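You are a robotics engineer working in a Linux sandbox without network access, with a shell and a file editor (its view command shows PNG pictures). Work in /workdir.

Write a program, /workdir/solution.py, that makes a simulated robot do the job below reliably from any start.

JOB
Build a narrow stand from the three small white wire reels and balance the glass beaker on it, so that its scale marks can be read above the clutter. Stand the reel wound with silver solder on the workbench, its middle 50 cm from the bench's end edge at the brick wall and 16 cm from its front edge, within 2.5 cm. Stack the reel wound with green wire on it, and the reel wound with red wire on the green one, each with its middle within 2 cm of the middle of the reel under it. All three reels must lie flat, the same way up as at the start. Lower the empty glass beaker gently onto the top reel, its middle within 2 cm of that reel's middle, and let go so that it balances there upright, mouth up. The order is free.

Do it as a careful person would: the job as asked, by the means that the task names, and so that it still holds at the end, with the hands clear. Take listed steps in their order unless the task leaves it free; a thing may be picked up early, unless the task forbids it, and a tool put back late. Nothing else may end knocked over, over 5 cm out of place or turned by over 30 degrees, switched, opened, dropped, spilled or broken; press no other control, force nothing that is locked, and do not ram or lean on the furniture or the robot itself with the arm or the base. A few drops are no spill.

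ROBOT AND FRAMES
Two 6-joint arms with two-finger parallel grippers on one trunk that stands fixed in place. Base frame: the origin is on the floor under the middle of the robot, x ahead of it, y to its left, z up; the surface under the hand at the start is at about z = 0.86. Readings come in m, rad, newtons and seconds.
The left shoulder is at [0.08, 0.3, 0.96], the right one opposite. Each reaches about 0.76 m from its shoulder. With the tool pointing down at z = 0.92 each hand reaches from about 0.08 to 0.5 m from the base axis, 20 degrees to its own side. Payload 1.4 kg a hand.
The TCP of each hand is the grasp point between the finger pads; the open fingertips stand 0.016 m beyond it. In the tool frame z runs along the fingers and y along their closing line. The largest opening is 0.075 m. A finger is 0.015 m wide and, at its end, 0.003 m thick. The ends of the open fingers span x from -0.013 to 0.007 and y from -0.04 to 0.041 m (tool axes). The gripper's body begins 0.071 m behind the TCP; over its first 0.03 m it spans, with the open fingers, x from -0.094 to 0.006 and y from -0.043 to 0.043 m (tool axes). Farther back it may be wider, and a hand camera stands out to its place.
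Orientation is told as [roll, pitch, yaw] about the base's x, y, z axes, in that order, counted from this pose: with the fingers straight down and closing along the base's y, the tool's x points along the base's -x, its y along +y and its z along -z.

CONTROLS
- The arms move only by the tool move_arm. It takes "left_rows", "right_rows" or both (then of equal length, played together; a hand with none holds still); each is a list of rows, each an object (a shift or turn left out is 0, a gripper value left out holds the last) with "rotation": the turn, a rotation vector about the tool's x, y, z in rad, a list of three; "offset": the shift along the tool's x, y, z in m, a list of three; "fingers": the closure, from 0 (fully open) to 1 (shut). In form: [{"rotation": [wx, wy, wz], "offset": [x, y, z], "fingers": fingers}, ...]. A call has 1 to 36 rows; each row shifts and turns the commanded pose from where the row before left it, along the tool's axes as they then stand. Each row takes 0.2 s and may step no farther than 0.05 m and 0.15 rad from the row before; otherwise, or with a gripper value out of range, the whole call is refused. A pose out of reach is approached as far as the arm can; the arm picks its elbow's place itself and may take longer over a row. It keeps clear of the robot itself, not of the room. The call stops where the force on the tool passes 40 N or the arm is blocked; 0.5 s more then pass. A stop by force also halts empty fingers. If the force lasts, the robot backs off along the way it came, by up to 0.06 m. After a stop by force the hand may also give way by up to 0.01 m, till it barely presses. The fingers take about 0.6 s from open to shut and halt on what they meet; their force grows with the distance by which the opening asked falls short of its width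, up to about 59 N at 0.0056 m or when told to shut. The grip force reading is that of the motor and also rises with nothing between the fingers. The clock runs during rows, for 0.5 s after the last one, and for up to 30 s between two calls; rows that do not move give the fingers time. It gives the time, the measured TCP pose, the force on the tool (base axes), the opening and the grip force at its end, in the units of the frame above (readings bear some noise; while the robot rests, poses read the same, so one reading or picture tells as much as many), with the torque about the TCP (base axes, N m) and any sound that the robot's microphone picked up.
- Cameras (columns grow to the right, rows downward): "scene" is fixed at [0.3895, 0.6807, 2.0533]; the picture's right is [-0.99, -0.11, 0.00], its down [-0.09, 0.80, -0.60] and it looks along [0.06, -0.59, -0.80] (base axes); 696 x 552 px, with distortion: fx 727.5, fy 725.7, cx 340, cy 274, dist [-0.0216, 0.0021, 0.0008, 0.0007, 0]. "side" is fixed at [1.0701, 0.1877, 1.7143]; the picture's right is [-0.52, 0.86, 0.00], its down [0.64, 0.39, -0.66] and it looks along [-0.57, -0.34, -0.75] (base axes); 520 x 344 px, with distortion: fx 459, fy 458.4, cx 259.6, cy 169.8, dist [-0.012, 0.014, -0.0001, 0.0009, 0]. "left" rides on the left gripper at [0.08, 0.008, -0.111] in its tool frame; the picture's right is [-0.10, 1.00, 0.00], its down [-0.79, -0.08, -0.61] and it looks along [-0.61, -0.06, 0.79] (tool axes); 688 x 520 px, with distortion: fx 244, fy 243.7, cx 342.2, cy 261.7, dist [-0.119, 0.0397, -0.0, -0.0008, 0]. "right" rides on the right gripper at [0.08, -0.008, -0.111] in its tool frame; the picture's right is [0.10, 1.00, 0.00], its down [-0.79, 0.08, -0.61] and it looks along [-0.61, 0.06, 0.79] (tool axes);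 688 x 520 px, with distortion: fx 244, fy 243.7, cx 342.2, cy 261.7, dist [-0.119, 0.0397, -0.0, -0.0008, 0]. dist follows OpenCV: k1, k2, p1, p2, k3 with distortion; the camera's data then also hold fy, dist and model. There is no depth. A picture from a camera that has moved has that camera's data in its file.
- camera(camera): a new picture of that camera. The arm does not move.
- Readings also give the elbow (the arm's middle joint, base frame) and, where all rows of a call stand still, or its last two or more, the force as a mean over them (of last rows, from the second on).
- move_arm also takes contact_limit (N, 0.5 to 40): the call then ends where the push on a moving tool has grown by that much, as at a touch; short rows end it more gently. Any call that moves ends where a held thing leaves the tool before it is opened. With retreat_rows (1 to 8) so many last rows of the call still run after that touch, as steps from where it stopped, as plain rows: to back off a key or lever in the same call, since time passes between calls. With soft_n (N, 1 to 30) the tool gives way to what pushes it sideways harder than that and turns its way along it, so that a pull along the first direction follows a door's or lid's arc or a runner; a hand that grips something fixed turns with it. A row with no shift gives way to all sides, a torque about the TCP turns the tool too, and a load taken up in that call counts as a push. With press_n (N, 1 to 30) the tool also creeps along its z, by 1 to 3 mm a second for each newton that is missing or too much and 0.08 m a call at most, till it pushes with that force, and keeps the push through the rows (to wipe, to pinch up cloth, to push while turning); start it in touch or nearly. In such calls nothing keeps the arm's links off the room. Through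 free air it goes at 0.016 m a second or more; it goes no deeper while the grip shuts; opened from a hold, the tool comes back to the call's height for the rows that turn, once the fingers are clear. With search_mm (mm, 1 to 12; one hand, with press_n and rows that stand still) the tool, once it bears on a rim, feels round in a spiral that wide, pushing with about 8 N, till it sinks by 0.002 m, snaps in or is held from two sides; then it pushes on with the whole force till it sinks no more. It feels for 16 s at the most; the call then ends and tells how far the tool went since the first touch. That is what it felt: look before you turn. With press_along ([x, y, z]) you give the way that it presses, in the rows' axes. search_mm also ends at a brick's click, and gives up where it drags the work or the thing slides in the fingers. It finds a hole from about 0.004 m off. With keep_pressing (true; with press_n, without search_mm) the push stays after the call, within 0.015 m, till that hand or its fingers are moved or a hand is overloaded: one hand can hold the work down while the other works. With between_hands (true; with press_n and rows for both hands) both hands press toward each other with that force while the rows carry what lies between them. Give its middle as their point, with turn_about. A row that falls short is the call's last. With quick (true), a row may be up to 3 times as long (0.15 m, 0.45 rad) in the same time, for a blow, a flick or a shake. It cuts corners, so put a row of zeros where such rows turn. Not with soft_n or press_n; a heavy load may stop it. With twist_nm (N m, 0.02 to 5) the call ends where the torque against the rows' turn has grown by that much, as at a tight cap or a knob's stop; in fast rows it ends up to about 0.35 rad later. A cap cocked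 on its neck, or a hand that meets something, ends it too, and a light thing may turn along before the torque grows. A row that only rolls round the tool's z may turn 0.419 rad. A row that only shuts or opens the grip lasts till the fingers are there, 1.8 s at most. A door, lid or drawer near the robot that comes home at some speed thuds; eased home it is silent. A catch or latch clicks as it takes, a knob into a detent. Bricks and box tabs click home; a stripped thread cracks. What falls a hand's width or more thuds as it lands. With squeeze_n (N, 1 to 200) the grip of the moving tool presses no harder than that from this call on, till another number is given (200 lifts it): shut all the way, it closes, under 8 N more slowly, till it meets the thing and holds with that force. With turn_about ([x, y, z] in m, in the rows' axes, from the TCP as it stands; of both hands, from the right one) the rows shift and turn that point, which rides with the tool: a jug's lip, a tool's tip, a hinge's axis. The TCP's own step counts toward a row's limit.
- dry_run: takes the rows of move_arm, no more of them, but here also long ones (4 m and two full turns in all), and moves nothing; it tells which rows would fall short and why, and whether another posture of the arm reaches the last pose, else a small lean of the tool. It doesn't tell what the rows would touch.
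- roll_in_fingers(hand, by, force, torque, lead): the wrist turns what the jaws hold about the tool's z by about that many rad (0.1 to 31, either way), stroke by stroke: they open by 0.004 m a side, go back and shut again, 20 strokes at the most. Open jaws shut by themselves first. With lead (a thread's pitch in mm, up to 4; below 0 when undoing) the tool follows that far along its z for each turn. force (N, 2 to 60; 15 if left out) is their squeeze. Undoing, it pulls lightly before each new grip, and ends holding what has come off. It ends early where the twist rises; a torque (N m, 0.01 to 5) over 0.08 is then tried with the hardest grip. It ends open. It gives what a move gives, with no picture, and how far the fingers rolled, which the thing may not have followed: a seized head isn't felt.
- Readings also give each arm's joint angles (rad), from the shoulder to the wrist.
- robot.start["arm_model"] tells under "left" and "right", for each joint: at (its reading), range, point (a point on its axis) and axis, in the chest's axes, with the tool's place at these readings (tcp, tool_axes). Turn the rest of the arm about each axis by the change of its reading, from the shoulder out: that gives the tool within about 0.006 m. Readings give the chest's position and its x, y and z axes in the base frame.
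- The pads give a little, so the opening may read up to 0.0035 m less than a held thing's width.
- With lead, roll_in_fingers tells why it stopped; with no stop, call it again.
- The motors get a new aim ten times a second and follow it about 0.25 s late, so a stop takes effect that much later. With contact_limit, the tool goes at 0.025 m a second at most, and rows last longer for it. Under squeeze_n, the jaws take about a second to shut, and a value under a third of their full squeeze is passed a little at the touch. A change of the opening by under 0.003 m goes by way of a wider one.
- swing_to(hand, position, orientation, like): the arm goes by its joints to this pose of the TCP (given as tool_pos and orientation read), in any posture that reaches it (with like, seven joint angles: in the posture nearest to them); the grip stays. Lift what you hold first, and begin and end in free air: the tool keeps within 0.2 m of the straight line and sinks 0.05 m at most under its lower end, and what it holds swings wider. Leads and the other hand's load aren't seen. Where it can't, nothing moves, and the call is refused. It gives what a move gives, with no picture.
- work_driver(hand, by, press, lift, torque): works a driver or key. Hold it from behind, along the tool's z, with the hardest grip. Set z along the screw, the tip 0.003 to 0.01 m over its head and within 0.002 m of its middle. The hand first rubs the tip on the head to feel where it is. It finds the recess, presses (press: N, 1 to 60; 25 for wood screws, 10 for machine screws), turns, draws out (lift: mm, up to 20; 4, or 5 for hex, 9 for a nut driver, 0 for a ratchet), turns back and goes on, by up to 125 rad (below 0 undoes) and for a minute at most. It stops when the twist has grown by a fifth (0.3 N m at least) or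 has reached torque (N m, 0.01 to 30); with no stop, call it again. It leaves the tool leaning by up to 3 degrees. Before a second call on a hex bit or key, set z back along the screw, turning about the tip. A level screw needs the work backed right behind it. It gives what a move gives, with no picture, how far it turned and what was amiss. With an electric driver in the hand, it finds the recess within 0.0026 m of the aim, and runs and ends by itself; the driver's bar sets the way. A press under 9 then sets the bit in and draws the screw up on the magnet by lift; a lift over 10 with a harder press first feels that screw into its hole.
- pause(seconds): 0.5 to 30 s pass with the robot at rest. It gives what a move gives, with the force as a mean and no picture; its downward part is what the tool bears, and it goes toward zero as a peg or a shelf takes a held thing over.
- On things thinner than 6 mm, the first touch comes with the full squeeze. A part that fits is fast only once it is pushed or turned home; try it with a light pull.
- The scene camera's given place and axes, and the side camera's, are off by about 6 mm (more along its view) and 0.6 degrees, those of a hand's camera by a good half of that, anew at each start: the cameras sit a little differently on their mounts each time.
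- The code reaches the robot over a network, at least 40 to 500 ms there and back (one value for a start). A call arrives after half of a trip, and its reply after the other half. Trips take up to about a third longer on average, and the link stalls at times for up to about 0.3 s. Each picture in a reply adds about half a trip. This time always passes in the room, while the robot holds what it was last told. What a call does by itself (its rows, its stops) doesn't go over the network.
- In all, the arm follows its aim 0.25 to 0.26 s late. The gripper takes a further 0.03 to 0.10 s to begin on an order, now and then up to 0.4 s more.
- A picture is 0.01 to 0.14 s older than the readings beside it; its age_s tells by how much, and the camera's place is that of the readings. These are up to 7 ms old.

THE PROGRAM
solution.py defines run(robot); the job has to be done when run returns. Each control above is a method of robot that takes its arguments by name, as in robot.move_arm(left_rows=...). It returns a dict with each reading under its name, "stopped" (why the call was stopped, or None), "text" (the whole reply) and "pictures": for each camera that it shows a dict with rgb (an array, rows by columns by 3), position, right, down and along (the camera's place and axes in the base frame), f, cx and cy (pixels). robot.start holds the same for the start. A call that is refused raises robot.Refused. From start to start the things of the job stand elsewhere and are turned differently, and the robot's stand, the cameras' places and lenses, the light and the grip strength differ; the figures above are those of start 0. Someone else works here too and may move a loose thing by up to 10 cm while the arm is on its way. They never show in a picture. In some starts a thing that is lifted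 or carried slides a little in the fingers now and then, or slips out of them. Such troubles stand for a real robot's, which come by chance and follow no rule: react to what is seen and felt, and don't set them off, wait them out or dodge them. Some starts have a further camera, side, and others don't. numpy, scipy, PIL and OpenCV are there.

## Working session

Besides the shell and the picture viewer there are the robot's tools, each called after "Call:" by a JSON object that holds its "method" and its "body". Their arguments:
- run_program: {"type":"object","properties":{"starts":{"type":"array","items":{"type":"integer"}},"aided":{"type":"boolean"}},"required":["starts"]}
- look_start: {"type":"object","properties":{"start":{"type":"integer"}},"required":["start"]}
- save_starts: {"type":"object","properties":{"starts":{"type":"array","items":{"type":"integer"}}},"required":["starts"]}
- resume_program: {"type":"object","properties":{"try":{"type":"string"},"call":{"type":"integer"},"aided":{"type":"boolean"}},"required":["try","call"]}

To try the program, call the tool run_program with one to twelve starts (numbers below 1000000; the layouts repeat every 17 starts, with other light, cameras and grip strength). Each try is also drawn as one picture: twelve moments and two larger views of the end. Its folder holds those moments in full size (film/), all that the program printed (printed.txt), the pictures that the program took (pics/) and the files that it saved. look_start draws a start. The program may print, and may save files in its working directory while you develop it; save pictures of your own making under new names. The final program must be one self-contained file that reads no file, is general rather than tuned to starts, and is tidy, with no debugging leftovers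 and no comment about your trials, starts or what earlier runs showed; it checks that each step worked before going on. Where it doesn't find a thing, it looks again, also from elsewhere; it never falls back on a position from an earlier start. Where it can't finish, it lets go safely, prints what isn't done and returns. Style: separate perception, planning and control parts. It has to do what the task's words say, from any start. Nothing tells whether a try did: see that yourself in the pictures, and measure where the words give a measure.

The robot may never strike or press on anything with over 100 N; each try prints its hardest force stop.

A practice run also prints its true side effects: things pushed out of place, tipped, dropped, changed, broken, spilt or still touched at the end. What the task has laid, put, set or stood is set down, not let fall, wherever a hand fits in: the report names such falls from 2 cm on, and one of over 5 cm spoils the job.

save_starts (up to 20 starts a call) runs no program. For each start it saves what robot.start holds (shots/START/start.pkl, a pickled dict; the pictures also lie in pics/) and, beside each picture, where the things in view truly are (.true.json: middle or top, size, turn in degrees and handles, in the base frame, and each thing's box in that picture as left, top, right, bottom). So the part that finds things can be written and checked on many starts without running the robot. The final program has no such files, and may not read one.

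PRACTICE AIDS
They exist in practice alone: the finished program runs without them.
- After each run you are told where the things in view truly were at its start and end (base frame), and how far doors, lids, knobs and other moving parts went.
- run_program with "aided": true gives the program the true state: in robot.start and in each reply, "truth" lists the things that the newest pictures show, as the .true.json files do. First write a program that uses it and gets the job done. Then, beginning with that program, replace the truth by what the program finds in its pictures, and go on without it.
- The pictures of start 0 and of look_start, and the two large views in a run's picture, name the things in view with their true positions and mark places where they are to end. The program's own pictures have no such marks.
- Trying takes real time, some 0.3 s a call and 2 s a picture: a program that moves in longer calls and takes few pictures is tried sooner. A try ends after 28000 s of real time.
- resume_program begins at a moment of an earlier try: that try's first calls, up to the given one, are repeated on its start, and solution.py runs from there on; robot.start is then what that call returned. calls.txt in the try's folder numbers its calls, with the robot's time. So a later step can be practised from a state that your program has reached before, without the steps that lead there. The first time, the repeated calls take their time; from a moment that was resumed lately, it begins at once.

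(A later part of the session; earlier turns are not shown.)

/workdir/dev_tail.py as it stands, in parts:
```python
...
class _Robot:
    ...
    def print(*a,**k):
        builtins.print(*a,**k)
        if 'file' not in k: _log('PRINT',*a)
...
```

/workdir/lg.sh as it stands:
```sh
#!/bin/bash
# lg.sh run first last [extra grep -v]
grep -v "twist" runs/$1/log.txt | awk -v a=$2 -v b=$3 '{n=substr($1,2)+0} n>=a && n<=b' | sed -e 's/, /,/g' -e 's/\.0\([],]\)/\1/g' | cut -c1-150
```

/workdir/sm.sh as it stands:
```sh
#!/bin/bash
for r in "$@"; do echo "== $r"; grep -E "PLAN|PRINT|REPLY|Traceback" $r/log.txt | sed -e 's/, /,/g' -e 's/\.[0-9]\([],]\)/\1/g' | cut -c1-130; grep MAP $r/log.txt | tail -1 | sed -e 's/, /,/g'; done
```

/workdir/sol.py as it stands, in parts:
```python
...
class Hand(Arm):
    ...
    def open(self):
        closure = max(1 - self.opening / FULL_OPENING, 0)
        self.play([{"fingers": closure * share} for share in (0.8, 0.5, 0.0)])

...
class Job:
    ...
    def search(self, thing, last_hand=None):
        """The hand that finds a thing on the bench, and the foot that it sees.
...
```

Call:
{"method": "run_program", "body": {"starts": [108,100,102,110,111,112,113,114,115,116], "aided": true}}

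```text
start 108: the program ran to its end; ended at 474 s after 333 calls; force stops 0; side effects: none; picture: runs/017_start108/film.png
truly, at the start (base frame, m): solder reel middle [0.638, -0.201, 0.874], turned -11.0 degrees; workbench right end top [0.63, -0.22, 0.86], turned -90.0 degrees; green wire reel middle [0.548, -0.217, 0.874], turned -44.0 degrees; red wire reel middle [0.548, 0.112, 0.874], turned -172.0 degrees; lab beaker middle [0.598, 0.256, 0.907], turned -145.0 degrees; vice jaw middle [0.395, -0.42, 0.93], slid to 0.0 (shut 0.0, open 0.08); vice screw bar middle [0.32, -0.42, 0.906], turned to 0.0 degrees (shut 0.0, open 200.0); parts scale tare button middle [0.729, -0.315, 0.879], slid to -0.0 (shut 0.0, open 0.002); control cable middle [0.767, 0.423, 0.863]; cell tester middle [0.765, -0.095, 0.871], turned -90.0 degrees; connector box middle [0.802, 0.341, 0.88], turned -85.0 degrees; hook down button middle [0.742, 0.52, 0.903], slid to -0.0 (shut 0.0, open 0.003); test button middle [0.785, -0.122, 0.884], slid to -0.0 (shut 0.0, open 0.003); copper wire coil middle [0.753, 0.082, 0.862], turned 90.0 degrees; brass wire coil middle [0.73, 0.044, 0.862], turned 130.0 degrees; hook up button middle [0.742, 0.55, 0.903], slid to -0.0 (shut 0.0, open 0.003)
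truly, at the end (base frame, m): solder reel middle [0.601, -0.046, 0.874], turned 33.0 degrees; workbench right end top [0.63, -0.22, 0.86], turned -90.0 degrees; green wire reel middle [0.604, -0.044, 0.902], turned -8.0 degrees; red wire reel middle [0.604, -0.048, 0.93], turned 175.0 degrees; lab beaker middle [0.611, -0.051, 0.991], turned 170.0 degrees; vice screw bar middle [0.32, -0.42, 0.906], turned to 0.0 degrees (shut 0.0, open 200.0); vice jaw middle [0.395, -0.42, 0.93], slid to 0.0 (shut 0.0, open 0.08)
truly, parts that move: vice jaw slides from 0 (shut) to 80 (open) mm: 0 at the start, 0 to 0 on the way, 0 at the end; vice screw bar turns from 0 (shut) to 200 (open) degrees: 0 at the start, 0 to 0 on the way, 0 at the end; parts scale tare button slides from 0 (shut) to 2 (open) mm: -0 at the start, -0 to -0 on the way, -0 at the end; hook down button slides from 0 (shut) to 3 (open) mm: -0 at the start, -0 to -0 on the way, -0 at the end; test button slides from 0 (shut) to 3 (open) mm: -0 at the start, -0 to -0 on the way, -0 at the end; hook up button slides from 0 (shut) to 3 (open) mm: -0 at the start, -0 to -0 on the way, -0 at the end; hoist line slides from -44 (shut) to 69 (open) mm: 0 at the start, 0 to 0 on the way, 0 at the end; crane hook turns from -100 (shut) to 100 (open) degrees: -0 at the start, -0 to -0 on the way, -0 at the end
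Looking again: the right arm is at the end of its reach.
Done: the three reels are stacked and the beaker stands on them.
calls 333 time 472.9 cpu 81

start 100: the program ran to its end; ended at 523 s after 398 calls; force stops 0; side effects: none; picture: runs/017_start100/film.png
truly, at the start (base frame, m): solder reel middle [0.635, -0.192, 0.874], turned -44.0 degrees; workbench right end top [0.63, -0.22, 0.86], turned -90.0 degrees; green wire reel middle [0.549, -0.172, 0.874], turned -57.0 degrees; red wire reel middle [0.571, 0.172, 0.874], turned 127.0 degrees; lab beaker middle [0.715, 0.225, 0.907], turned -147.0 degrees; vice jaw middle [0.395, -0.42, 0.93], slid to 0.0 (shut 0.0, open 0.08); vice screw bar middle [0.32, -0.42, 0.906], turned to 0.0 degrees (shut 0.0, open 200.0); parts scale tare button middle [0.729, -0.315, 0.879], slid to -0.0 (shut 0.0, open 0.002); control cable middle [0.767, 0.423, 0.863]; cell tester middle [0.765, -0.095, 0.871], turned -90.0 degrees; connector box middle [0.802, 0.341, 0.88], turned -85.0 degrees; hook down button middle [0.742, 0.52, 0.903], slid to -0.0 (shut 0.0, open 0.003); test button middle [0.785, -0.122, 0.884], slid to -0.0 (shut 0.0, open 0.003); copper wire coil middle [0.753, 0.082, 0.862], turned 90.0 degrees; brass wire coil middle [0.73, 0.044, 0.862], turned 130.0 degrees; hook up button middle [0.742, 0.55, 0.903], slid to -0.0 (shut 0.0, open 0.003)
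truly, at the end (base frame, m): solder reel middle [0.607, -0.051, 0.874], turned -31.0 degrees; workbench right end top [0.63, -0.22, 0.86], turned -90.0 degrees; green wire reel middle [0.608, -0.051, 0.902], turned -47.0 degrees; red wire reel middle [0.61, -0.055, 0.93], turned 97.0 degrees; lab beaker middle [0.613, -0.053, 0.991], turned -175.0 degrees; vice screw bar middle [0.32, -0.42, 0.906], turned to 0.0 degrees (shut 0.0, open 200.0); vice jaw middle [0.395, -0.42, 0.93], slid to 0.0 (shut 0.0, open 0.08)
truly, parts that move: vice jaw slides from 0 (shut) to 80 (open) mm: 0 at the start, 0 to 0 on the way, 0 at the end; vice screw bar turns from 0 (shut) to 200 (open) degrees: 0 at the start, 0 to 0 on the way, 0 at the end; parts scale tare button slides from 0 (shut) to 2 (open) mm: -0 at the start, -0 to -0 on the way, -0 at the end; hook down button slides from 0 (shut) to 3 (open) mm: -0 at the start, -0 to -0 on the way, -0 at the end; test button slides from 0 (shut) to 3 (open) mm: -0 at the start, -0 to -0 on the way, -0 at the end; hook up button slides from 0 (shut) to 3 (open) mm: -0 at the start, -0 to -0 on the way, -0 at the end; crane boom turns from 0 (shut) to 360 (open) degrees: -0 at the start, -0 to -0 on the way, -0 at the end; slewing gear turns from 0 (shut) to 360 (open) degrees: -0 at the start, -0 to -0 on the way, -0 at the end
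Done: the three reels are stacked and the beaker stands on them.
calls 398 time 522.7 cpu 83

start 102: the program ran to its end; ended at 340 s after 274 calls; force stops 0; side effects: none; picture: runs/017_start102/film.png
truly, at the start (base frame, m): solder reel middle [0.589, -0.263, 0.874], turned 95.0 degrees; workbench right end top [0.58, -0.27, 0.86], turned -90.0 degrees; green wire reel middle [0.509, -0.265, 0.874], turned 23.0 degrees; red wire reel middle [0.53, 0.087, 0.874], turned 154.0 degrees; lab beaker middle [0.63, 0.143, 0.907], turned -177.0 degrees; vice jaw middle [0.345, -0.47, 0.93], slid to 0.0 (shut 0.0, open 0.08); vice screw bar middle [0.27, -0.47, 0.906], turned to 0.0 degrees (shut 0.0, open 200.0); parts scale tare button middle [0.679, -0.365, 0.879], slid to -0.0 (shut 0.0, open 0.002); control cable middle [0.717, 0.373, 0.863]; hook down button middle [0.692, 0.47, 0.903], slid to -0.0 (shut 0.0, open 0.003); cell tester middle [0.715, -0.145, 0.871], turned -90.0 degrees; connector box middle [0.752, 0.291, 0.88], turned -85.0 degrees; test button middle [0.735, -0.172, 0.884], slid to -0.0 (shut 0.0, open 0.003); hook up button middle [0.692, 0.5, 0.903], slid to -0.0 (shut 0.0, open 0.003); parts scale middle [0.765, -0.31, 0.869], turned -90.0 degrees; speed dial middle [0.727, 0.475, 0.907], turned to -0.0 degrees (shut -60.0, open 60.0)
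truly, at the end (base frame, m): solder reel middle [0.554, -0.104, 0.874], turned 112.0 degrees; workbench right end top [0.58, -0.27, 0.86], turned -90.0 degrees; green wire reel middle [0.557, -0.1, 0.902], turned 41.0 degrees; red wire reel middle [0.558, -0.103, 0.93], turned 126.0 degrees; lab beaker middle [0.567, -0.109, 0.991], turned 158.0 degrees; vice jaw middle [0.345, -0.47, 0.93], slid to 0.0 (shut 0.0, open 0.08); vice screw bar middle [0.27, -0.47, 0.906], turned to 0.0 degrees (shut 0.0, open 200.0); parts scale tare button middle [0.679, -0.365, 0.879], slid to -0.0 (shut 0.0, open 0.002)
truly, parts that move: vice jaw slides from 0 (shut) to 80 (open) mm: 0 at the start, 0 to 0 on the way, 0 at the end; vice screw bar turns from 0 (shut) to 200 (open) degrees: 0 at the start, 0 to 0 on the way, 0 at the end; parts scale tare button slides from 0 (shut) to 2 (open) mm: -0 at the start, -0 to -0 on the way, -0 at the end; hook down button slides from 0 (shut) to 3 (open) mm: -0 at the start, -0 to -0 on the way, -0 at the end; test button slides from 0 (shut) to 3 (open) mm: -0 at the start, -0 to -0 on the way, -0 at the end; hook up button slides from 0 (shut) to 3 (open) mm: -0 at the start, -0 to -0 on the way, -0 at the end; speed dial turns from -60 (shut) to 60 (open) degrees: -0 at the start, -0 to -0 on the way, -0 at the end; crane boom turns from 0 (shut) to 360 (open) degrees: -0 at the start, -0 to -0 on the way, -0 at the end
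Looking again: the red reel is no longer where it was.
Done: the three reels are stacked and the beaker stands on them.
calls 274 time 339.1 cpu 61

start 110: the program ran to its end; ended at 287 s after 232 calls; force stops 0; side effects: none; picture: runs/017_start110/film.png
truly, at the start (base frame, m): solder reel middle [0.653, -0.293, 0.874], turned 30.0 degrees; workbench right end top [0.63, -0.27, 0.86], turned -90.0 degrees; green wire reel middle [0.545, -0.269, 0.874], turned 1.0 degrees; red wire reel middle [0.547, 0.084, 0.874], turned -172.0 degrees; lab beaker middle [0.588, 0.208, 0.907], turned 8.0 degrees; vice jaw middle [0.395, -0.47, 0.93], slid to 0.0 (shut 0.0, open 0.08); vice screw bar middle [0.32, -0.47, 0.906], turned to 0.0 degrees (shut 0.0, open 200.0); parts scale tare button middle [0.729, -0.365, 0.879], slid to -0.0 (shut 0.0, open 0.002); control cable middle [0.767, 0.373, 0.863]; cell tester middle [0.765, -0.145, 0.871], turned -90.0 degrees; hook up button middle [0.742, 0.5, 0.903], slid to -0.0 (shut 0.0, open 0.003); test button middle [0.785, -0.172, 0.884], slid to -0.0 (shut 0.0, open 0.003); connector box middle [0.802, 0.291, 0.88], turned -85.0 degrees; parts scale middle [0.815, -0.31, 0.869], turned -90.0 degrees; swing right button middle [0.742, 0.544, 0.903], slid to -0.0 (shut 0.0, open 0.003); crane controller middle [0.758, 0.522, 0.88], turned -90.0 degrees
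truly, at the end (base frame, m): solder reel middle [0.606, -0.101, 0.874], turned 49.0 degrees; workbench right end top [0.63, -0.27, 0.86], turned -90.0 degrees; green wire reel middle [0.597, -0.102, 0.902], turned 33.0 degrees; red wire reel middle [0.597, -0.106, 0.93], turned 171.0 degrees; lab beaker middle [0.595, -0.103, 0.991], turned -19.0 degrees; vice screw bar middle [0.32, -0.47, 0.906], turned to 0.0 degrees (shut 0.0, open 200.0); vice jaw middle [0.395, -0.47, 0.93], slid to 0.0 (shut 0.0, open 0.08)
truly, parts that move: vice jaw slides from 0 (shut) to 80 (open) mm: 0 at the start, 0 to 0 on the way, 0 at the end; vice screw bar turns from 0 (shut) to 200 (open) degrees: 0 at the start, 0 to 0 on the way, 0 at the end; parts scale tare button slides from 0 (shut) to 2 (open) mm: -0 at the start, -0 to -0 on the way, -0 at the end; hook up button slides from 0 (shut) to 3 (open) mm: -0 at the start, -0 to -0 on the way, -0 at the end; test button slides from 0 (shut) to 3 (open) mm: -0 at the start, -0 to -0 on the way, -0 at the end; swing right button slides from 0 (shut) to 3 (open) mm: -0 at the start, -0 to -0 on the way, -0 at the end; hoist line slides from -44 (shut) to 69 (open) mm: 0 at the start, 0 to 0 on the way, 0 at the end; crane boom turns from 0 (shut) to 360 (open) degrees: -0 at the start, -0 to -0 on the way, -0 at the end
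Done: the three reels are stacked and the beaker stands on them.
calls 232 time 286.7 cpu 53

start 111: the program ran to its end; ended at 336 s after 245 calls; force stops 0; side effects: none; picture: runs/017_start111/film.png
truly, at the start (base frame, m): solder reel middle [0.581, -0.308, 0.874], turned 9.0 degrees; workbench right end top [0.58, -0.32, 0.86], turned -90.0 degrees; green wire reel middle [0.471, -0.314, 0.874], turned 149.0 degrees; red wire reel middle [0.492, 0.018, 0.874], turned -99.0 degrees; lab beaker middle [0.597, 0.074, 0.907], turned -142.0 degrees; vice jaw middle [0.345, -0.52, 0.93], slid to 0.0 (shut 0.0, open 0.08); vice screw bar middle [0.27, -0.52, 0.906], turned to 0.0 degrees (shut 0.0, open 200.0); parts scale tare button middle [0.679, -0.415, 0.879], slid to -0.0 (shut 0.0, open 0.002); hook down button middle [0.692, 0.42, 0.903], slid to -0.0 (shut 0.0, open 0.003); control cable middle [0.717, 0.323, 0.863]; hook up button middle [0.692, 0.45, 0.903], slid to -0.0 (shut 0.0, open 0.003); cell tester middle [0.715, -0.195, 0.871], turned -90.0 degrees; test button middle [0.735, -0.222, 0.884], slid to -0.0 (shut 0.0, open 0.003); swing right button middle [0.692, 0.494, 0.903], slid to -0.0 (shut 0.0, open 0.003); speed dial middle [0.727, 0.425, 0.907], turned to -0.0 degrees (shut -60.0, open 60.0); crane controller middle [0.708, 0.472, 0.88], turned -90.0 degrees
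truly, at the end (base frame, m): solder reel middle [0.554, -0.149, 0.874], turned 26.0 degrees; workbench right end top [0.58, -0.32, 0.86], turned -90.0 degrees; green wire reel middle [0.555, -0.147, 0.902], turned 168.0 degrees; red wire reel middle [0.556, -0.147, 0.93], turned -119.0 degrees; lab beaker middle [0.562, -0.146, 0.991], turned -170.0 degrees; vice jaw middle [0.345, -0.52, 0.93], slid to 0.0 (shut 0.0, open 0.08); vice screw bar middle [0.27, -0.52, 0.906], turned to 0.0 degrees (shut 0.0, open 200.0); parts scale tare button middle [0.679, -0.415, 0.879], slid to -0.0 (shut 0.0, open 0.002); hook down button middle [0.692, 0.42, 0.903], slid to -0.0 (shut 0.0, open 0.003); hook up button middle [0.692, 0.45, 0.903], slid to -0.0 (shut 0.0, open 0.003)
truly, parts that move: vice jaw slides from 0 (shut) to 80 (open) mm: 0 at the start, 0 to 0 on the way, 0 at the end; vice screw bar turns from 0 (shut) to 200 (open) degrees: 0 at the start, 0 to 0 on the way, 0 at the end; parts scale tare button slides from 0 (shut) to 2 (open) mm: -0 at the start, -0 to -0 on the way, -0 at the end; hook down button slides from 0 (shut) to 3 (open) mm: -0 at the start, -0 to -0 on the way, -0 at the end; hook up button slides from 0 (shut) to 3 (open) mm: -0 at the start, -0 to -0 on the way, -0 at the end; test button slides from 0 (shut) to 3 (open) mm: -0 at the start, -0 to -0 on the way, -0 at the end; swing right button slides from 0 (shut) to 3 (open) mm: -0 at the start, -0 to -0 on the way, -0 at the end; speed dial turns from -60 (shut) to 60 (open) degrees: -0 at the start, -0 to -0 on the way, -0 at the end
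Done: the three reels are stacked and the beaker stands on them.
calls 245 time 335.4 cpu 52

start 112: the program ran to its end; ended at 380 s after 280 calls; force stops 0; side effects: none; picture: runs/017_start112/film.png
truly, at the start (base frame, m): solder reel middle [0.658, -0.273, 0.874], turned 78.0 degrees; workbench right end top [0.63, -0.27, 0.86], turned -90.0 degrees; green wire reel middle [0.533, -0.279, 0.874], turned 48.0 degrees; red wire reel middle [0.553, 0.117, 0.874], turned -177.0 degrees; lab beaker middle [0.685, 0.141, 0.907], turned -44.0 degrees; vice jaw middle [0.395, -0.47, 0.93], slid to 0.0 (shut 0.0, open 0.08); vice screw bar middle [0.32, -0.47, 0.906], turned to 0.0 degrees (shut 0.0, open 200.0); parts scale tare button middle [0.729, -0.365, 0.879], slid to -0.0 (shut 0.0, open 0.002); control cable middle [0.767, 0.373, 0.863]; hook down button middle [0.742, 0.47, 0.903], slid to -0.0 (shut 0.0, open 0.003); hook up button middle [0.742, 0.5, 0.903], slid to -0.0 (shut 0.0, open 0.003); cell tester middle [0.765, -0.145, 0.871], turned -90.0 degrees; connector box middle [0.802, 0.291, 0.88], turned -85.0 degrees; test button middle [0.785, -0.172, 0.884], slid to -0.0 (shut 0.0, open 0.003); parts scale middle [0.815, -0.31, 0.869], turned -90.0 degrees; speed dial middle [0.777, 0.475, 0.907], turned to -0.0 degrees (shut -60.0, open 60.0)
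truly, at the end (base frame, m): solder reel middle [0.601, -0.107, 0.874], turned 124.0 degrees; workbench right end top [0.63, -0.27, 0.86], turned -90.0 degrees; green wire reel middle [0.604, -0.107, 0.902], turned 79.0 degrees; red wire reel middle [0.609, -0.103, 0.93], turned 158.0 degrees; lab beaker middle [0.609, -0.104, 0.991], turned -68.0 degrees; vice screw bar middle [0.32, -0.47, 0.906], turned to 0.0 degrees (shut 0.0, open 200.0); vice jaw middle [0.395, -0.47, 0.93], slid to 0.0 (shut 0.0, open 0.08)
truly, parts that move: vice jaw slides from 0 (shut) to 80 (open) mm: 0 at the start, 0 to 0 on the way, 0 at the end; vice screw bar turns from 0 (shut) to 200 (open) degrees: 0 at the start, 0 to 0 on the way, 0 at the end; parts scale tare button slides from 0 (shut) to 2 (open) mm: -0 at the start, -0 to -0 on the way, -0 at the end; hook down button slides from 0 (shut) to 3 (open) mm: -0 at the start, -0 to -0 on the way, -0 at the end; hook up button slides from 0 (shut) to 3 (open) mm: -0 at the start, -0 to -0 on the way, -0 at the end; test button slides from 0 (shut) to 3 (open) mm: -0 at the start, -0 to -0 on the way, -0 at the end; speed dial turns from -60 (shut) to 60 (open) degrees: -0 at the start, -0 to -0 on the way, -0 at the end; hoist line slides from -44 (shut) to 69 (open) mm: 0 at the start, 0 to 0 on the way, 0 at the end
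Done: the three reels are stacked and the beaker stands on them.
calls 280 time 379.0 cpu 61

start 113: the program ran to its end; ended at 280 s after 241 calls; force stops 0; side effects: none; picture: runs/017_start113/film.png
truly, at the start (base frame, m): solder reel middle [0.602, -0.229, 0.874], turned -8.0 degrees; workbench right end top [0.58, -0.27, 0.86], turned -90.0 degrees; green wire reel middle [0.486, -0.23, 0.874], turned -92.0 degrees; red wire reel middle [0.486, 0.125, 0.874], turned 139.0 degrees; lab beaker middle [0.607, 0.155, 0.907], turned -108.0 degrees; vice jaw middle [0.345, -0.47, 0.93], slid to 0.0 (shut 0.0, open 0.08); vice screw bar middle [0.27, -0.47, 0.906], turned to 0.0 degrees (shut 0.0, open 200.0); parts scale tare button middle [0.679, -0.365, 0.879], slid to -0.0 (shut 0.0, open 0.002); control cable middle [0.717, 0.373, 0.863]; hook down button middle [0.692, 0.47, 0.903], slid to -0.0 (shut 0.0, open 0.003); connector box middle [0.752, 0.291, 0.88], turned -85.0 degrees; cell tester middle [0.715, -0.145, 0.871], turned -90.0 degrees; hook up button middle [0.692, 0.5, 0.903], slid to -0.0 (shut 0.0, open 0.003); test button middle [0.735, -0.172, 0.884], slid to -0.0 (shut 0.0, open 0.003); parts scale middle [0.765, -0.31, 0.869], turned -90.0 degrees; speed dial middle [0.727, 0.475, 0.907], turned to -0.0 degrees (shut -60.0, open 60.0)
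truly, at the end (base frame, m): solder reel middle [0.554, -0.098, 0.874], turned 7.0 degrees; workbench right end top [0.58, -0.27, 0.86], turned -90.0 degrees; green wire reel middle [0.555, -0.1, 0.902], turned -78.0 degrees; red wire reel middle [0.554, -0.101, 0.93], turned 115.0 degrees; lab beaker middle [0.553, -0.098, 0.991], turned -143.0 degrees; vice jaw middle [0.345, -0.47, 0.93], slid to 0.0 (shut 0.0, open 0.08); vice screw bar middle [0.27, -0.47, 0.906], turned to 0.0 degrees (shut 0.0, open 200.0); parts scale tare button middle [0.679, -0.365, 0.879], slid to -0.0 (shut 0.0, open 0.002)
truly, parts that move: vice jaw slides from 0 (shut) to 80 (open) mm: 0 at the start, 0 to 0 on the way, 0 at the end; vice screw bar turns from 0 (shut) to 200 (open) degrees: 0 at the start, 0 to 0 on the way, 0 at the end; parts scale tare button slides from 0 (shut) to 2 (open) mm: -0 at the start, -0 to -0 on the way, -0 at the end; hook down button slides from 0 (shut) to 3 (open) mm: -0 at the start, -0 to -0 on the way, -0 at the end; hook up button slides from 0 (shut) to 3 (open) mm: -0 at the start, -0 to -0 on the way, -0 at the end; test button slides from 0 (shut) to 3 (open) mm: -0 at the start, -0 to -0 on the way, -0 at the end; speed dial turns from -60 (shut) to 60 (open) degrees: -0 at the start, -0 to -0 on the way, -0 at the end; crane hook turns from -100 (shut) to 100 (open) degrees: -0 at the start, -0 to -0 on the way, -0 at the end
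Done: the three reels are stacked and the beaker stands on them.
calls 241 time 279.5 cpu 52

start 114: the program ran to its end; ended at 358 s after 228 calls; force stops 0; side effects: none; picture: runs/017_start114/film.png
truly, at the start (base frame, m): solder reel middle [0.56, -0.24, 0.874], turned -90.0 degrees; workbench right end top [0.53, -0.27, 0.86], turned -90.0 degrees; green wire reel middle [0.47, -0.268, 0.874], turned 139.0 degrees; red wire reel middle [0.472, 0.059, 0.874], turned -96.0 degrees; lab beaker middle [0.461, 0.165, 0.907], turned -95.0 degrees; vice jaw middle [0.295, -0.47, 0.93], slid to 0.0 (shut 0.0, open 0.08); parts scale tare button middle [0.629, -0.365, 0.879], slid to -0.0 (shut 0.0, open 0.002); vice screw bar middle [0.22, -0.47, 0.906], turned to 0.0 degrees (shut 0.0, open 200.0); control cable middle [0.667, 0.373, 0.863]; hook down button middle [0.642, 0.47, 0.903], slid to -0.0 (shut 0.0, open 0.003); connector box middle [0.702, 0.291, 0.88], turned -85.0 degrees; cell tester middle [0.665, -0.145, 0.871], turned -90.0 degrees; test button middle [0.685, -0.172, 0.884], slid to -0.0 (shut 0.0, open 0.003); hook up button middle [0.642, 0.5, 0.903], slid to -0.0 (shut 0.0, open 0.003); parts scale middle [0.715, -0.31, 0.869], turned -90.0 degrees; driver board middle [0.722, 0.319, 0.87], turned -90.0 degrees
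truly, at the end (base frame, m): solder reel middle [0.503, -0.095, 0.874], turned -73.0 degrees; workbench right end top [0.53, -0.27, 0.86], turned -90.0 degrees; green wire reel middle [0.504, -0.093, 0.902], turned 159.0 degrees; red wire reel middle [0.501, -0.095, 0.93], turned -124.0 degrees; lab beaker middle [0.495, -0.09, 0.991], turned -118.0 degrees; vice jaw middle [0.295, -0.47, 0.93], slid to 0.0 (shut 0.0, open 0.08); vice screw bar middle [0.22, -0.47, 0.906], turned to 0.0 degrees (shut 0.0, open 200.0); parts scale tare button middle [0.629, -0.365, 0.879], slid to -0.0 (shut 0.0, open 0.002); hook down button middle [0.642, 0.47, 0.903], slid to -0.0 (shut 0.0, open 0.003); control cable middle [0.667, 0.373, 0.863]; hook up button middle [0.642, 0.5, 0.903], slid to -0.0 (shut 0.0, open 0.003); connector box middle [0.702, 0.291, 0.88], turned -85.0 degrees; test button middle [0.685, -0.172, 0.884], slid to -0.0 (shut 0.0, open 0.003); speed dial middle [0.677, 0.475, 0.907], turned to -0.0 degrees (shut -60.0, open 60.0); cell tester middle [0.665, -0.145, 0.871], turned -90.0 degrees; solder coil middle [0.723, 0.295, 0.917], turned -118.0 degrees
truly, parts that move: vice jaw slides from 0 (shut) to 80 (open) mm: 0 at the start, 0 to 0 on the way, 0 at the end; parts scale tare button slides from 0 (shut) to 2 (open) mm: -0 at the start, -0 to -0 on the way, -0 at the end; vice screw bar turns from 0 (shut) to 200 (open) degrees: 0 at the start, 0 to 0 on the way, 0 at the end; hook down button slides from 0 (shut) to 3 (open) mm: -0 at the start, -0 to -0 on the way, -0 at the end; test button slides from 0 (shut) to 3 (open) mm: -0 at the start, -0 to -0 on the way, -0 at the end; hook up button slides from 0 (shut) to 3 (open) mm: -0 at the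 start, -0 to -0 on the way, -0 at the end; hoist line slides from -44 (shut) to 69 (open) mm: 0 at the start, 0 to 0 on the way, 0 at the end; crane hook turns from -100 (shut) to 100 (open) degrees: -0 at the start, -0 to -0 on the way, -0 at the end
Done: the three reels are stacked and the beaker stands on them.
calls 228 time 356.7 cpu 53

start 115: the program ran to its end; ended at 321 s after 229 calls; force stops 0; side effects: none; picture: runs/017_start115/film.png
truly, at the start (base frame, m): solder reel middle [0.546, -0.272, 0.874], turned -135.0 degrees; workbench right end top [0.53, -0.27, 0.86], turned -90.0 degrees; green wire reel middle [0.423, -0.263, 0.874], turned -51.0 degrees; red wire reel middle [0.453, 0.067, 0.874], turned -95.0 degrees; lab beaker middle [0.499, 0.16, 0.907], turned -155.0 degrees; vice jaw middle [0.295, -0.47, 0.93], slid to 0.0 (shut 0.0, open 0.08); vice screw bar middle [0.22, -0.47, 0.906], turned to 0.0 degrees (shut 0.0, open 200.0); control cable middle [0.667, 0.373, 0.863]; hook down button middle [0.642, 0.47, 0.903], slid to -0.0 (shut 0.0, open 0.003); connector box middle [0.702, 0.291, 0.88], turned -85.0 degrees; hook up button middle [0.642, 0.5, 0.903], slid to -0.0 (shut 0.0, open 0.003); driver board middle [0.722, 0.319, 0.87], turned -90.0 degrees; solder coil middle [0.723, 0.295, 0.917], turned -118.0 degrees; crane hook middle [0.723, 0.295, 0.937], turned to -0.0 degrees (shut -100.0, open 100.0); parts scale tare button middle [0.629, -0.365, 0.879], slid to -0.0 (shut 0.0, open 0.002); speed dial middle [0.677, 0.475, 0.907], turned to -0.0 degrees (shut -60.0, open 60.0)
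truly, at the end (base frame, m): solder reel middle [0.504, -0.101, 0.874], turned -114.0 degrees; workbench right end top [0.53, -0.27, 0.86], turned -90.0 degrees; green wire reel middle [0.502, -0.097, 0.902], turned -36.0 degrees; red wire reel middle [0.503, -0.094, 0.93], turned -115.0 degrees; lab beaker middle [0.506, -0.096, 0.991], turned -177.0 degrees; vice jaw middle [0.295, -0.47, 0.93], slid to 0.0 (shut 0.0, open 0.08); vice screw bar middle [0.22, -0.47, 0.906], turned to 0.0 degrees (shut 0.0, open 200.0); parts scale tare button middle [0.629, -0.365, 0.879], slid to -0.0 (shut 0.0, open 0.002); hook down button middle [0.642, 0.47, 0.903], slid to -0.0 (shut 0.0, open 0.003); control cable middle [0.667, 0.373, 0.863]; hook up button middle [0.642, 0.5, 0.903], slid to -0.0 (shut 0.0, open 0.003); connector box middle [0.702, 0.291, 0.88], turned -85.0 degrees; speed dial middle [0.677, 0.475, 0.907], turned to -0.0 degrees (shut -60.0, open 60.0); solder coil middle [0.723, 0.295, 0.917], turned -118.0 degrees; swing right button middle [0.642, 0.544, 0.903], slid to -0.0 (shut 0.0, open 0.003); test button middle [0.685, -0.172, 0.884], slid to -0.0 (shut 0.0, open 0.003)
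truly, parts that move: vice jaw slides from 0 (shut) to 80 (open) mm: 0 at the start, 0 to 0 on the way, 0 at the end; vice screw bar turns from 0 (shut) to 200 (open) degrees: 0 at the start, 0 to 0 on the way, 0 at the end; hook down button slides from 0 (shut) to 3 (open) mm: -0 at the start, -0 to -0 on the way, -0 at the end; hook up button slides from 0 (shut) to 3 (open) mm: -0 at the start, -0 to -0 on the way, -0 at the end; crane hook turns from -100 (shut) to 100 (open) degrees: -0 at the start, -0 to -0 on the way, -0 at the end; parts scale tare button slides from 0 (shut) to 2 (open) mm: -0 at the start, -0 to -0 on the way, -0 at the end; speed dial turns from -60 (shut) to 60 (open) degrees: -0 at the start, -0 to -0 on the way, -0 at the end; hoist line slides from -44 (shut) to 69 (open) mm: 0 at the start, 0 to 0 on the way, 0 at the end
Done: the three reels are stacked and the beaker stands on them.
calls 229 time 320.6 cpu 52

start 116: the program ran to its end; ended at 284 s after 232 calls; force stops 0; side effects: none; picture: runs/017_start116/film.png
truly, at the start (base frame, m): solder reel middle [0.588, -0.281, 0.874], turned 171.0 degrees; workbench right end top [0.58, -0.32, 0.86], turned -90.0 degrees; green wire reel middle [0.487, -0.291, 0.874], turned -167.0 degrees; red wire reel middle [0.471, 0.039, 0.874], turned -34.0 degrees; lab beaker middle [0.585, 0.015, 0.907], turned -177.0 degrees; vice jaw middle [0.345, -0.52, 0.93], slid to 0.0 (shut 0.0, open 0.08); vice screw bar middle [0.27, -0.52, 0.906], turned to 0.0 degrees (shut 0.0, open 200.0); parts scale tare button middle [0.679, -0.415, 0.879], slid to -0.0 (shut 0.0, open 0.002); hook down button middle [0.692, 0.42, 0.903], slid to -0.0 (shut 0.0, open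 0.003); control cable middle [0.717, 0.323, 0.863]; hook up button middle [0.692, 0.45, 0.903], slid to -0.0 (shut 0.0, open 0.003); cell tester middle [0.715, -0.195, 0.871], turned -90.0 degrees; test button middle [0.735, -0.222, 0.884], slid to -0.0 (shut 0.0, open 0.003); swing right button middle [0.692, 0.494, 0.903], slid to -0.0 (shut 0.0, open 0.003); speed dial middle [0.727, 0.425, 0.907], turned to -0.0 degrees (shut -60.0, open 60.0); crane controller middle [0.708, 0.472, 0.88], turned -90.0 degrees
truly, at the end (base frame, m): solder reel middle [0.554, -0.151, 0.874], turned -174.0 degrees; workbench right end top [0.58, -0.32, 0.86], turned -90.0 degrees; green wire reel middle [0.555, -0.151, 0.902], turned -153.0 degrees; red wire reel middle [0.557, -0.153, 0.93], turned -59.0 degrees; lab beaker middle [0.564, -0.154, 0.991], turned 167.0 degrees; vice jaw middle [0.345, -0.52, 0.93], slid to 0.0 (shut 0.0, open 0.08); vice screw bar middle [0.27, -0.52, 0.906], turned to 0.0 degrees (shut 0.0, open 200.0); parts scale tare button middle [0.679, -0.415, 0.879], slid to -0.0 (shut 0.0, open 0.002); hook down button middle [0.692, 0.42, 0.903], slid to -0.0 (shut 0.0, open 0.003); hook up button middle [0.692, 0.45, 0.903], slid to -0.0 (shut 0.0, open 0.003)
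truly, parts that move: vice jaw slides from 0 (shut) to 80 (open) mm: 0 at the start, 0 to 0 on the way, 0 at the end; vice screw bar turns from 0 (shut) to 200 (open) degrees: 0 at the start, 0 to 0 on the way, 0 at the end; parts scale tare button slides from 0 (shut) to 2 (open) mm: -0 at the start, -0 to -0 on the way, -0 at the end; hook down button slides from 0 (shut) to 3 (open) mm: -0 at the start, -0 to -0 on the way, -0 at the end; hook up button slides from 0 (shut) to 3 (open) mm: -0 at the start, -0 to -0 on the way, -0 at the end; test button slides from 0 (shut) to 3 (open) mm: -0 at the start, -0 to -0 on the way, -0 at the end; swing right button slides from 0 (shut) to 3 (open) mm: -0 at the start, -0 to -0 on the way, -0 at the end; speed dial turns from -60 (shut) to 60 (open) degrees: -0 at the start, -0 to -0 on the way, -0 at the end
Done: the three reels are stacked and the beaker stands on them.
calls 232 time 283.7 cpu 56
```

```bash
cd /workdir; ./sm.sh runs/017_start100 runs/017_start108 runs/017_start112 | grep -v MAP; grep -n ">line_up" runs/017_start110/log.txt runs/017_start102/log.txt
```

```text
== runs/017_start100
[27 53] PLAN solder reel right 46.0 [0,0] [644,-195,860] [608,-50,860] 0.27
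[72 116] PLAN green reel right 46.0 [0,0] [556,-175,860] [615,-56,888] 0.88
[128 184] PLAN red reel left 40.0 [0,0] [577,167,860] [557,47,860] 0.13
[174 243] PLAN red reel right 46.0 [0,0] [560,47,860] [614,-56,916] 1.12
[221 302] PLAN red reel right 51.0 [0,0] [629,-49,916] [549,50,860] 5.62
[273 372] PLAN red reel right 46.0 [0,0] [554,48,860] [616,-55,916] 1.07
[331 441] PLAN beaker left 68.0 [0,0] [719,219,860] [616,-58,944] 0.86
[398 523] PRINT Done: the three reels are stacked and the beaker stands on them.
== runs/017_start108
[28 54] PLAN solder reel right 46.0 [-30,0] [649,-202,860] [610,-48,860] 0.43
[68 115] PLAN solder reel right 46.0 [0,0] [607,-61,860] [610,-48,860] 0.07
[108 167] PLAN green reel right 46.0 [-15,0] [559,-218,860] [611,-48,888] 1.10
[165 241] PLAN red reel right 46.0 [0,0] [556,110,860] [614,-46,916] 2.37
[198 290] PRINT Looking again: the right arm is at the end of its reach.
[206 304] PLAN red reel right 46.0 [0,0] [556,107,860] [614,-46,916] 3.05
[268 390] PLAN beaker left 68.0 [0,0] [605,253,860] [613,-49,944] 0.80
[333 473] PRINT Done: the three reels are stacked and the beaker stands on them.
== runs/017_start112
[28 55] PLAN solder reel right 46.0 [-30,0] [664,-276,860] [606,-105,860] 0.70
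[78 125] PLAN green reel right 40.0 [-15,0] [539,-282,860] [608,-108,888] 1.18
[129 188] PLAN red reel left 40.0 [0,0] [560,116,860] [540,-3,860] 0.13
[176 248] PLAN red reel right 46.0 [0,0] [542,-3,860] [611,-108,916] 0.90
[227 309] PLAN beaker left 68.0 [0,0] [693,138,860] [617,-104,944] 1.61
[280 379] PRINT Done: the three reels are stacked and the beaker stands on them.
runs/017_start110/log.txt:151:[97 136] >line_up
runs/017_start110/log.txt:228:[144 188] >line_up
runs/017_start110/log.txt:323:[206 257] >line_up
runs/017_start102/log.txt:167:[111 150] >line_up
runs/017_start102/log.txt:281:[180 236] >line_up
runs/017_start102/log.txt:381:[243 305] >line_up
```

```bash
cd /workdir; ./lg.sh 017_start100 199 221 | cut -c1-135; echo; ./lg.sh 017_start110 98 116 | cut -c1-135
```

```text
[199 275]    fit red m0.89 d [0,-0,-0] ax [-0.3,0.6] err [6.8,3.9,10.9] z 78.0 tilt 1 F
[199 275]    fit red m0.89 d [0.2,0.1,-0.2] ax [-0,0.6] err [7,4.1,10.7] z 78.0 tilt 1 H
[199 275] >line_up
[200 275]    fit gre m0.87 d [-0.7,-6.1,5] ax [0.6,-0.1] err [5.8,3.8,9] z 28.0 tilt 0 
[200 275]    fit red m0.89 d [0,-0,-0] ax [-0.8,0.7] err [7,3.9,10.8] z 78.0 tilt 1 F
[200 275]    fit red m0.89 d [0.2,0.1,-0.2] ax [-0.5,0.6] err [7.2,4,10.6] z 78.0 tilt 1 H
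[201 277]   mv r 1 [612.1,-45.6,944.9] lead [1.4,-0.8,8.5] [0.3,-0.9,0] F [7,3.9,0.2] w 51.0
[202 278]   mv r 1 [612.7,-47.4,951] lead [2,0.2,12.1] [0.8,-1.3,0.2] F [8.5,4.5,0.7] w 51.0
[203 278]    fit gre m0.86 d [-0,0.1,1.2] ax [-0.1,0] err [6.5,3.8,10.1] z 28.0 tilt 0 
[203 278]    fit red m0.79 d [-0,-0,-0] ax [-0.3,1.2] err [6.7,3.7,11.5] z 62.0 tilt 1 F
[203 278]    fit red m0.87 d [0.7,0.4,-0.1] ax [-1,0.6] err [7.3,4.1,11.4] z 62.0 tilt 1 H
[203 278] >touch_down
[204 280]   mv r 1 [612.5,-47.8,948.8] lead [2.2,0.6,11.8] [0.9,-1.4,0.2] F [6.2,3.5,1] w 51.0
[205 282]   mv r 1 [613,-47.4,949.1] lead [2.8,0.9,9] [0.8,-1.3,0.2] F [10,4.9,0.6] w 51.0
[206 283]   mv r 1 [613.7,-47.2,947.7] lead [2.7,0.9,7.9] [0.7,-1.1,0.2] F [2,1.8,-0.2] w 51.0
[207 284]   mv r 1 [613.2,-47.6,947.4] lead [3.1,1.3,5.7] [0.7,-1.1,0.3] F [-4.1,-2.7,-2.7] w 51.0
[208 285]   mv r 1 [613.4,-47.5,947.5] lead [3.4,1.6,3.1] [0.7,-1,0.3] F [-5,-2.4,-1.7] w 51.0
[209 286]   mv r 1 [614.8,-47,960.6] lead [2,1.1,0.7] [0.3,-0.4,0.1] F [6.9,4.9,1.1] w 51.0
[209 286] >withdraw
[210 288]   mv r 3 [615.9,-46,961.8] lead [0.9,0.1,-0.5] [0.2,-0.1,0] F [-5,-2.1,-1.8] w 75.0
[211 289]   mv r 2 [611.5,-48.3,1000.4] lead [0.7,0.3,-4.1] [-0.1,0.3,0.1] F [-7.2,-3.8,-3.5] w 75.0
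[212 290]   mv r 3 [589.8,-58.3,1039] lead [-0.5,0.2,3.7] [0.2,-0.8,0.1] F [4,2.8,2.3] w 75.0
[212 290] >inspect_stack
[213 292]   mv r 3 [537.5,-78.2,1041] lead [-2.9,0.3,3.2] [-0.1,0,-0.3] F [5.1,2.2,1.4] w 75.0
[214 292]    fit red m0.89 d [13.8,9.2,-5.3] ax [0.3,0.9] err [5.7,10.2,5.2] z 56.0 tilt 0 
[214 292]    fit gre m0.84 d [-14.1,-6.2,-0] ax [-0,-0] err [5.2,12,6.3] z 28.0 tilt 0 L
[214 292]    fit sol m0.73 d [-1.9,-0.6,-0] ax [0,-0] err [4.4,11.4,6.3] z 0.0 tilt 0 L
[215 295]   mv r 5 [546.5,-102.6,1048.1] lead [1.2,0.2,-4.6] [0.1,0.5,0.4] F [-1.3,0.5,0.2] w 75.0
[216 295]    fit red m0.87 d [15.5,8.7,-3.8] ax [-0.6,0.2] err [7.4,9.7,6.7] z 56.0 tilt 0 
[216 295]    fit gre m0.84 d [-13.3,-6.6,-0] ax [-0,-0] err [5.7,9.5,6.1] z 28.0 tilt 0 L
[216 295]    fit sol m0.82 d [-1.7,-1,0] ax [0,-0] err [5,8.5,6.1] z 0.0 tilt 0 L
[217 298]   mv r 8 [528.2,-51.1,1039.6] lead [0.3,1.6,-3.8] [-0.1,0.4,-0.4] F [-5.7,-5.6,-3.8] w 75.0
[218 298]    fit red m0.85 d [12.5,11.8,-7.8] ax [1.1,-1.5] err [4.4,12.9,2.7] z 56.0 tilt 0 
[218 298]    fit gre m0.81 d [-13.8,-5.6,-0] ax [-0,-0] err [5.9,10.2,4.2] z 28.0 tilt 0 L
[218 298]    fit sol m0.69 d [-2.1,-0.4,0] ax [0,-0] err [4.8,9.8,4.2] z 0.0 tilt 0 L
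[218 298] >review
[218 298] >overview
[219 302]   mv r 10 [303.6,-298.4,1049.6] lead [-4.3,0.1,-3.6] [0.3,0.5,0.2] F [2.4,1,1.3] w 75.0
[221 302]    nospot side red reel
[221 302] MAP 3 [('bea',[4.6,-5.6]),('red',[8,-4.8]),('gre',[7.7,-5.4]),('sol',[7,-6.5])] off [[1.4,5.3,-4.8],[-2,12.7,10.5]] miss [8.9
[221 302] PLAN red reel right 51.0 [0,0] [629,-49.8,916] [549,50.2,860] 5.62

[98 136]    fit sol m0.88 d [-7.5,1.1,1.1] ax [-0.2,-0.1] err [3.5,6.8,7.8] z 0.0 tilt 0 
[98 136]    fit gre m0.90 d [-0,-0,0] ax [0,0.2] err [4.9,7.1,7.6] z 56.0 tilt 0 F
[98 136]    fit gre m0.91 d [0,-0,0.1] ax [-0.3,0.2] err [4.9,7.1,7.8] z 56.0 tilt 0 H
[99 138]   mv r 1 [610.6,-94.5,915.1] lead [0.8,3.2,10.2] [0.3,-1.1,0] F [6.5,1.7,0.7] w 51.5
[100 139]   mv r 1 [608.7,-93.6,923.5] lead [2,3.2,13.8] [0.5,-1.5,-0.1] F [-1.2,-0.5,-2.2] w 51.5
[101 139]    fit sol m0.93 d [0.5,0.1,0.7] ax [0.1,0.2] err [3.7,6.7,8.5] z 0.0 tilt 0 
[101 139]    fit gre m0.78 d [-0,-0,-0] ax [0.3,0.2] err [4.9,7.3,9.2] z 36.0 tilt 1 F
[101 139]    fit gre m0.88 d [0.6,0.2,0.1] ax [-1,-0.3] err [5.5,7.6,9.3] z 36.0 tilt 1 H
[101 139] >touch_down
[102 141]   mv r 1 [608.6,-93.2,923.1] lead [2.1,2.8,11.7] [0.6,-1.4,-0.1] F [1.9,1.2,-1] w 51.5
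[103 142]   mv r 1 [608.7,-92.7,923.3] lead [2.1,2.5,9] [0.6,-1.3,-0.2] F [4.5,1.6,-1.3] w 51.5
[104 143]   mv r 1 [608.2,-92.6,920.5] lead [2.6,2.2,9.3] [0.6,-1.2,-0.2] F [-0.1,0.2,0.1] w 51.5
[105 144]   mv r 1 [608.8,-92.5,920.7] lead [2.5,1.7,6.6] [0.5,-0.9,-0.3] F [5.1,1.5,-1] w 51.5
[106 145]   mv r 1 [608.9,-92.8,920.2] lead [2.2,1.6,4.6] [0.3,-0.6,-0] F [3.6,0.9,0.4] w 51.5
[107 146]   mv r 1 [608.1,-93.4,919.4] lead [2.8,2,2.9] [0.3,-0.5,-0] F [-4.6,-1.7,-1.1] w 51.5
[108 147]   mv r 1 [608.1,-93.4,919.3] lead [3.4,2.5,0.5] [0.3,-0.5,0] F [-3.3,-1.6,-0.4] w 51.5
[109 148]   mv r 1 [608,-93.2,924.8] lead [3.5,2.3,5.8] [0.5,-0.7,0.1] F [-4.1,-1.8,-1.8] w 51.5
[109 148] >withdraw
[110 150]   mv r 3 [608.4,-93.1,925.1] lead [3.1,2.2,5.5] [0.4,-0.6,-0] F [-1.2,-0.5,-1.6] w 75.1
[111 151]   mv r 2 [606.6,-94.2,954.5] lead [0.2,1.5,11.1] [0.4,-0.7,-0] F [-1.8,-1.5,-2.6] w 75.1
[112 152]   mv r 4 [581.4,-102.9,1011.2] lead [-0.8,0.7,10] [0.2,-0.6,0.5] F [0.4,-0.5,-1.9] w 75.1
[112 152] >inspect_stack
[113 154]   mv r 3 [529.7,-127.6,1042.9] lead [-0.7,-1.7,2.6] [0.1,0,-0.2] F [3.1,2.6,1.4] w 75.1
[114 154]    fit gre m0.75 d [-6.3,0.4,-0.7] ax [0.3,-0.4] err [5.5,1,4.8] z 28.0 tilt 0 
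[114 154]    fit sol m0.56 d [8.7,0.6,0] ax [0,0] err [7,-0.3,5] z 0.0 tilt 0 L
[114 154] >review
[114 154] >overview
[115 157]   mv r 9 [300.4,-301.2,1052.8] lead [-1.6,-0.9,-0.9] [-0.1,0.6,0.1] F [2.2,1.9,2.2] w 75.1
```

```bash
cd /workdir; cat > t_touch.py <<'E'
import glob,re,sys,numpy as np
R=[]
for r in sorted(sum((glob.glob(g) for g in sys.argv[1:]),[])):
    td=0
    for l in open(r+'/log.txt'):
        m=re.search(r'fit (\w+) .* z (\S+) tilt (\d+) H',l)
        if m: th,z,tilt=m[1],float(m[2]),int(m[3]); zr=None
        if '>convey' in l: lu=False
        if '>line_up' in l: lu=True
        if '>put_back' in l: lu=None
        m=re.search(r'^\[(\d+) .*mv \w \d+ (\[.*?\]) lead (\[.*?\]) (\[.*?\]) F (\[.*?\])',l)
        if m:
            cur=(eval(m[2]),eval(m[3]),eval(m[5]),int(m[1]))
            if td==1: seq.append(cur)
            if td==2:
                td=0
                if lu is not None:
                    gap=z-({'gre':28,'red':56,'bea':84}[th] if lu else 0)
                    low=min(seq,key=lambda c:c[0][2]+c[1][2])
                    R.append((r[5:],seq[0][3],th,lu,gap,gap-(seq[0][0][2]-low[0][2]),low[1][2],seq[-1][0][2]-low[0][2],cur[0][2]-seq[-1][0][2],np.hypot(*(np.array(seq[-1][0])-seq[0][0])[:2]),np.hypot(*(np.array(cur[0])-seq[-1][0])[:2]),len(seq)))
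        if '>touch_down' in l: td=1; seq=[cur]
        if '>withdraw' in l and td: td=2
for name,sel in (('bench',lambda x:not x[3]),('reel',lambda x:x[3] and x[2]!='bea'),('beaker',lambda x:x[3] and x[2]=='bea')):
    A=np.array([x[4:] for x in R if sel(x)]); print(name,len(A))
    for k,n in enumerate('gap left lead_at_low relief_rise open_rise drift open_drift steps'.split()): print('  ',n,np.percentile(A[:,k],[0,10,50,90,100]).round(1))
    print('   release',np.sort(A[:,1]+A[:,3]).round(0)[::-1][:12])
E
python3 t_touch.py 'runs/012*' 'runs/013*' 'runs/017*'
```

```text
bench 41
   gap [12. 14. 19. 23. 29.]
   left [-2.4 -1.6 -0.9  0.5  8. ]
   lead_at_low [-14.   -9.2  -5.1  -2.    3.7]
   relief_rise [-1.   0.   0.3  0.6  2.5]
   open_rise [-2.6 -1.2  0.   3.5  4.9]
   drift [0.5 1.  2.  4.2 8.1]
   open_drift [0.1 0.4 1.4 3.3 3.7]
   steps [10. 11. 16. 19. 20.]
   release [10.  1.  1.  1.  1.  1.  0.  0.  0.  0.  0.  0.]
reel 53
   gap [ 6.   7.  10.  13.8 15. ]
   left [-1.7 -1.3 -0.7  2.   5.4]
   lead_at_low [-10.7  -9.5  -7.1   2.6  50.4]
   relief_rise [-0.6 -0.3  0.3  4.  13.1]
   open_rise [-4.  -1.9  0.   2.7 10. ]
   drift [0.4 0.8 2.1 3.8 5.1]
   open_drift [0.1 0.3 1.9 4.1 6.1]
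   steps [ 6.   9.  12.  15.8 17. ]
   release [16. 13. 10.  9.  8.  8.  6.  1.  1.  0.  0.  0.]
beaker 26
   gap [ 6.   8.5 10.5 14.  15. ]
   left [-2.  -1.6 -0.8  2.8  6.4]
   lead_at_low [-6.3 -4.1 -0.  11.2 22. ]
   relief_rise [-0.3 -0.   0.2  6.6 11.4]
   open_rise [-3.2 -0.4  1.1  7.5  9.9]
   drift [0.1 0.6 1.5 2.2 3.2]
   open_drift [0.1 0.2 1.1 3.  3.7]
   steps [ 5.   8.5 11.  14.5 15. ]
   release [18. 13.  8.  7.  6.  5.  3.  3.  2.  1. -0. -1.]
```

```bash
cd /workdir; cat > t_dip.py <<'E'
import glob,re,sys,numpy as np
R=[];G=[]
for r in sorted(sum((glob.glob(g) for g in sys.argv[1:]),[])):
    if '013_start108' in r: continue
    mode=None
    for l in open(r+'/log.txt'):
        if '>convey' in l: mode='c'; zs=[]; first=True; prev=0
        if '>line_up' in l: mode='l'
        if '>touch_down' in l and mode=='l': G.append((th,ez-sz,np.hypot(*(e-se)[:2])))
        if '>touch_down' in l or '>put_back' in l: mode=None
        if not mode: continue
        m=re.search(r'^\[(\d+) .*mv \w \d+ (\[.*?\])',l)
        if m: zs.append(eval(m[2])[2]); n=int(m[1])
        m=re.search(r'fit (\w+) .* err (\[.*?\]) z (\S+) tilt (\d+) (H?)$',l)
        if m and not m[5]: se=np.array(eval(m[2])); sz=se[2]
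        if m and m[5]:
            th,z=m[1],float(m[3]); e=np.array(eval(m[2])); ez=e[2]
            if zs and not first and (abs(z-prev)<20 or mode=='l'):
                top={'sol':0,'gre':28,'red':56,'bea':84}[th]
                high=z>top+4 and top and (z>38 or mode=='l')
                R.append((th=='bea',mode if high else 'low',z-zs[-1]+min(zs)-(top if high else 0),r[5:],n))
            zs=[]; first=False; prev=z
for b in (False,True):
    for mode in ('low','c','l'):
        A=np.array([x[2] for x in R if x[:2]==(b,mode)]); print('beaker' if b else 'reel',mode,len(A),np.percentile(A,[0,2,10,50]).round(0))
    A=np.array([x[1:] for x in G if (x[0]=='bea')==b]); print(' gap est - true',np.percentile(A[:,0],[0,10,50,90,100]).round(1),'xy',np.percentile(A[:,1],[50,90,100]).round(1))
E
python3 t_dip.py 'runs/012*' 'runs/013*' 'runs/017*'
```

```text
reel low 142 [ 2.  2.  9. 20.]
reel c 106 [ 6. 13. 22. 28.]
reel l 56 [-1. -1. -0.  8.]
 gap est - true [-0.6  0.2  0.8  1.3  2. ] xy [1. 2. 3.]
beaker low 66 [ 1.  7. 12. 22.]
beaker c 50 [10. 12. 22. 27.]
beaker l 45 [-2. -0.  1. 11.]
 gap est - true [-4.6 -2.6  0.7  2.   3.7] xy [4.4 6.3 8.5]
```

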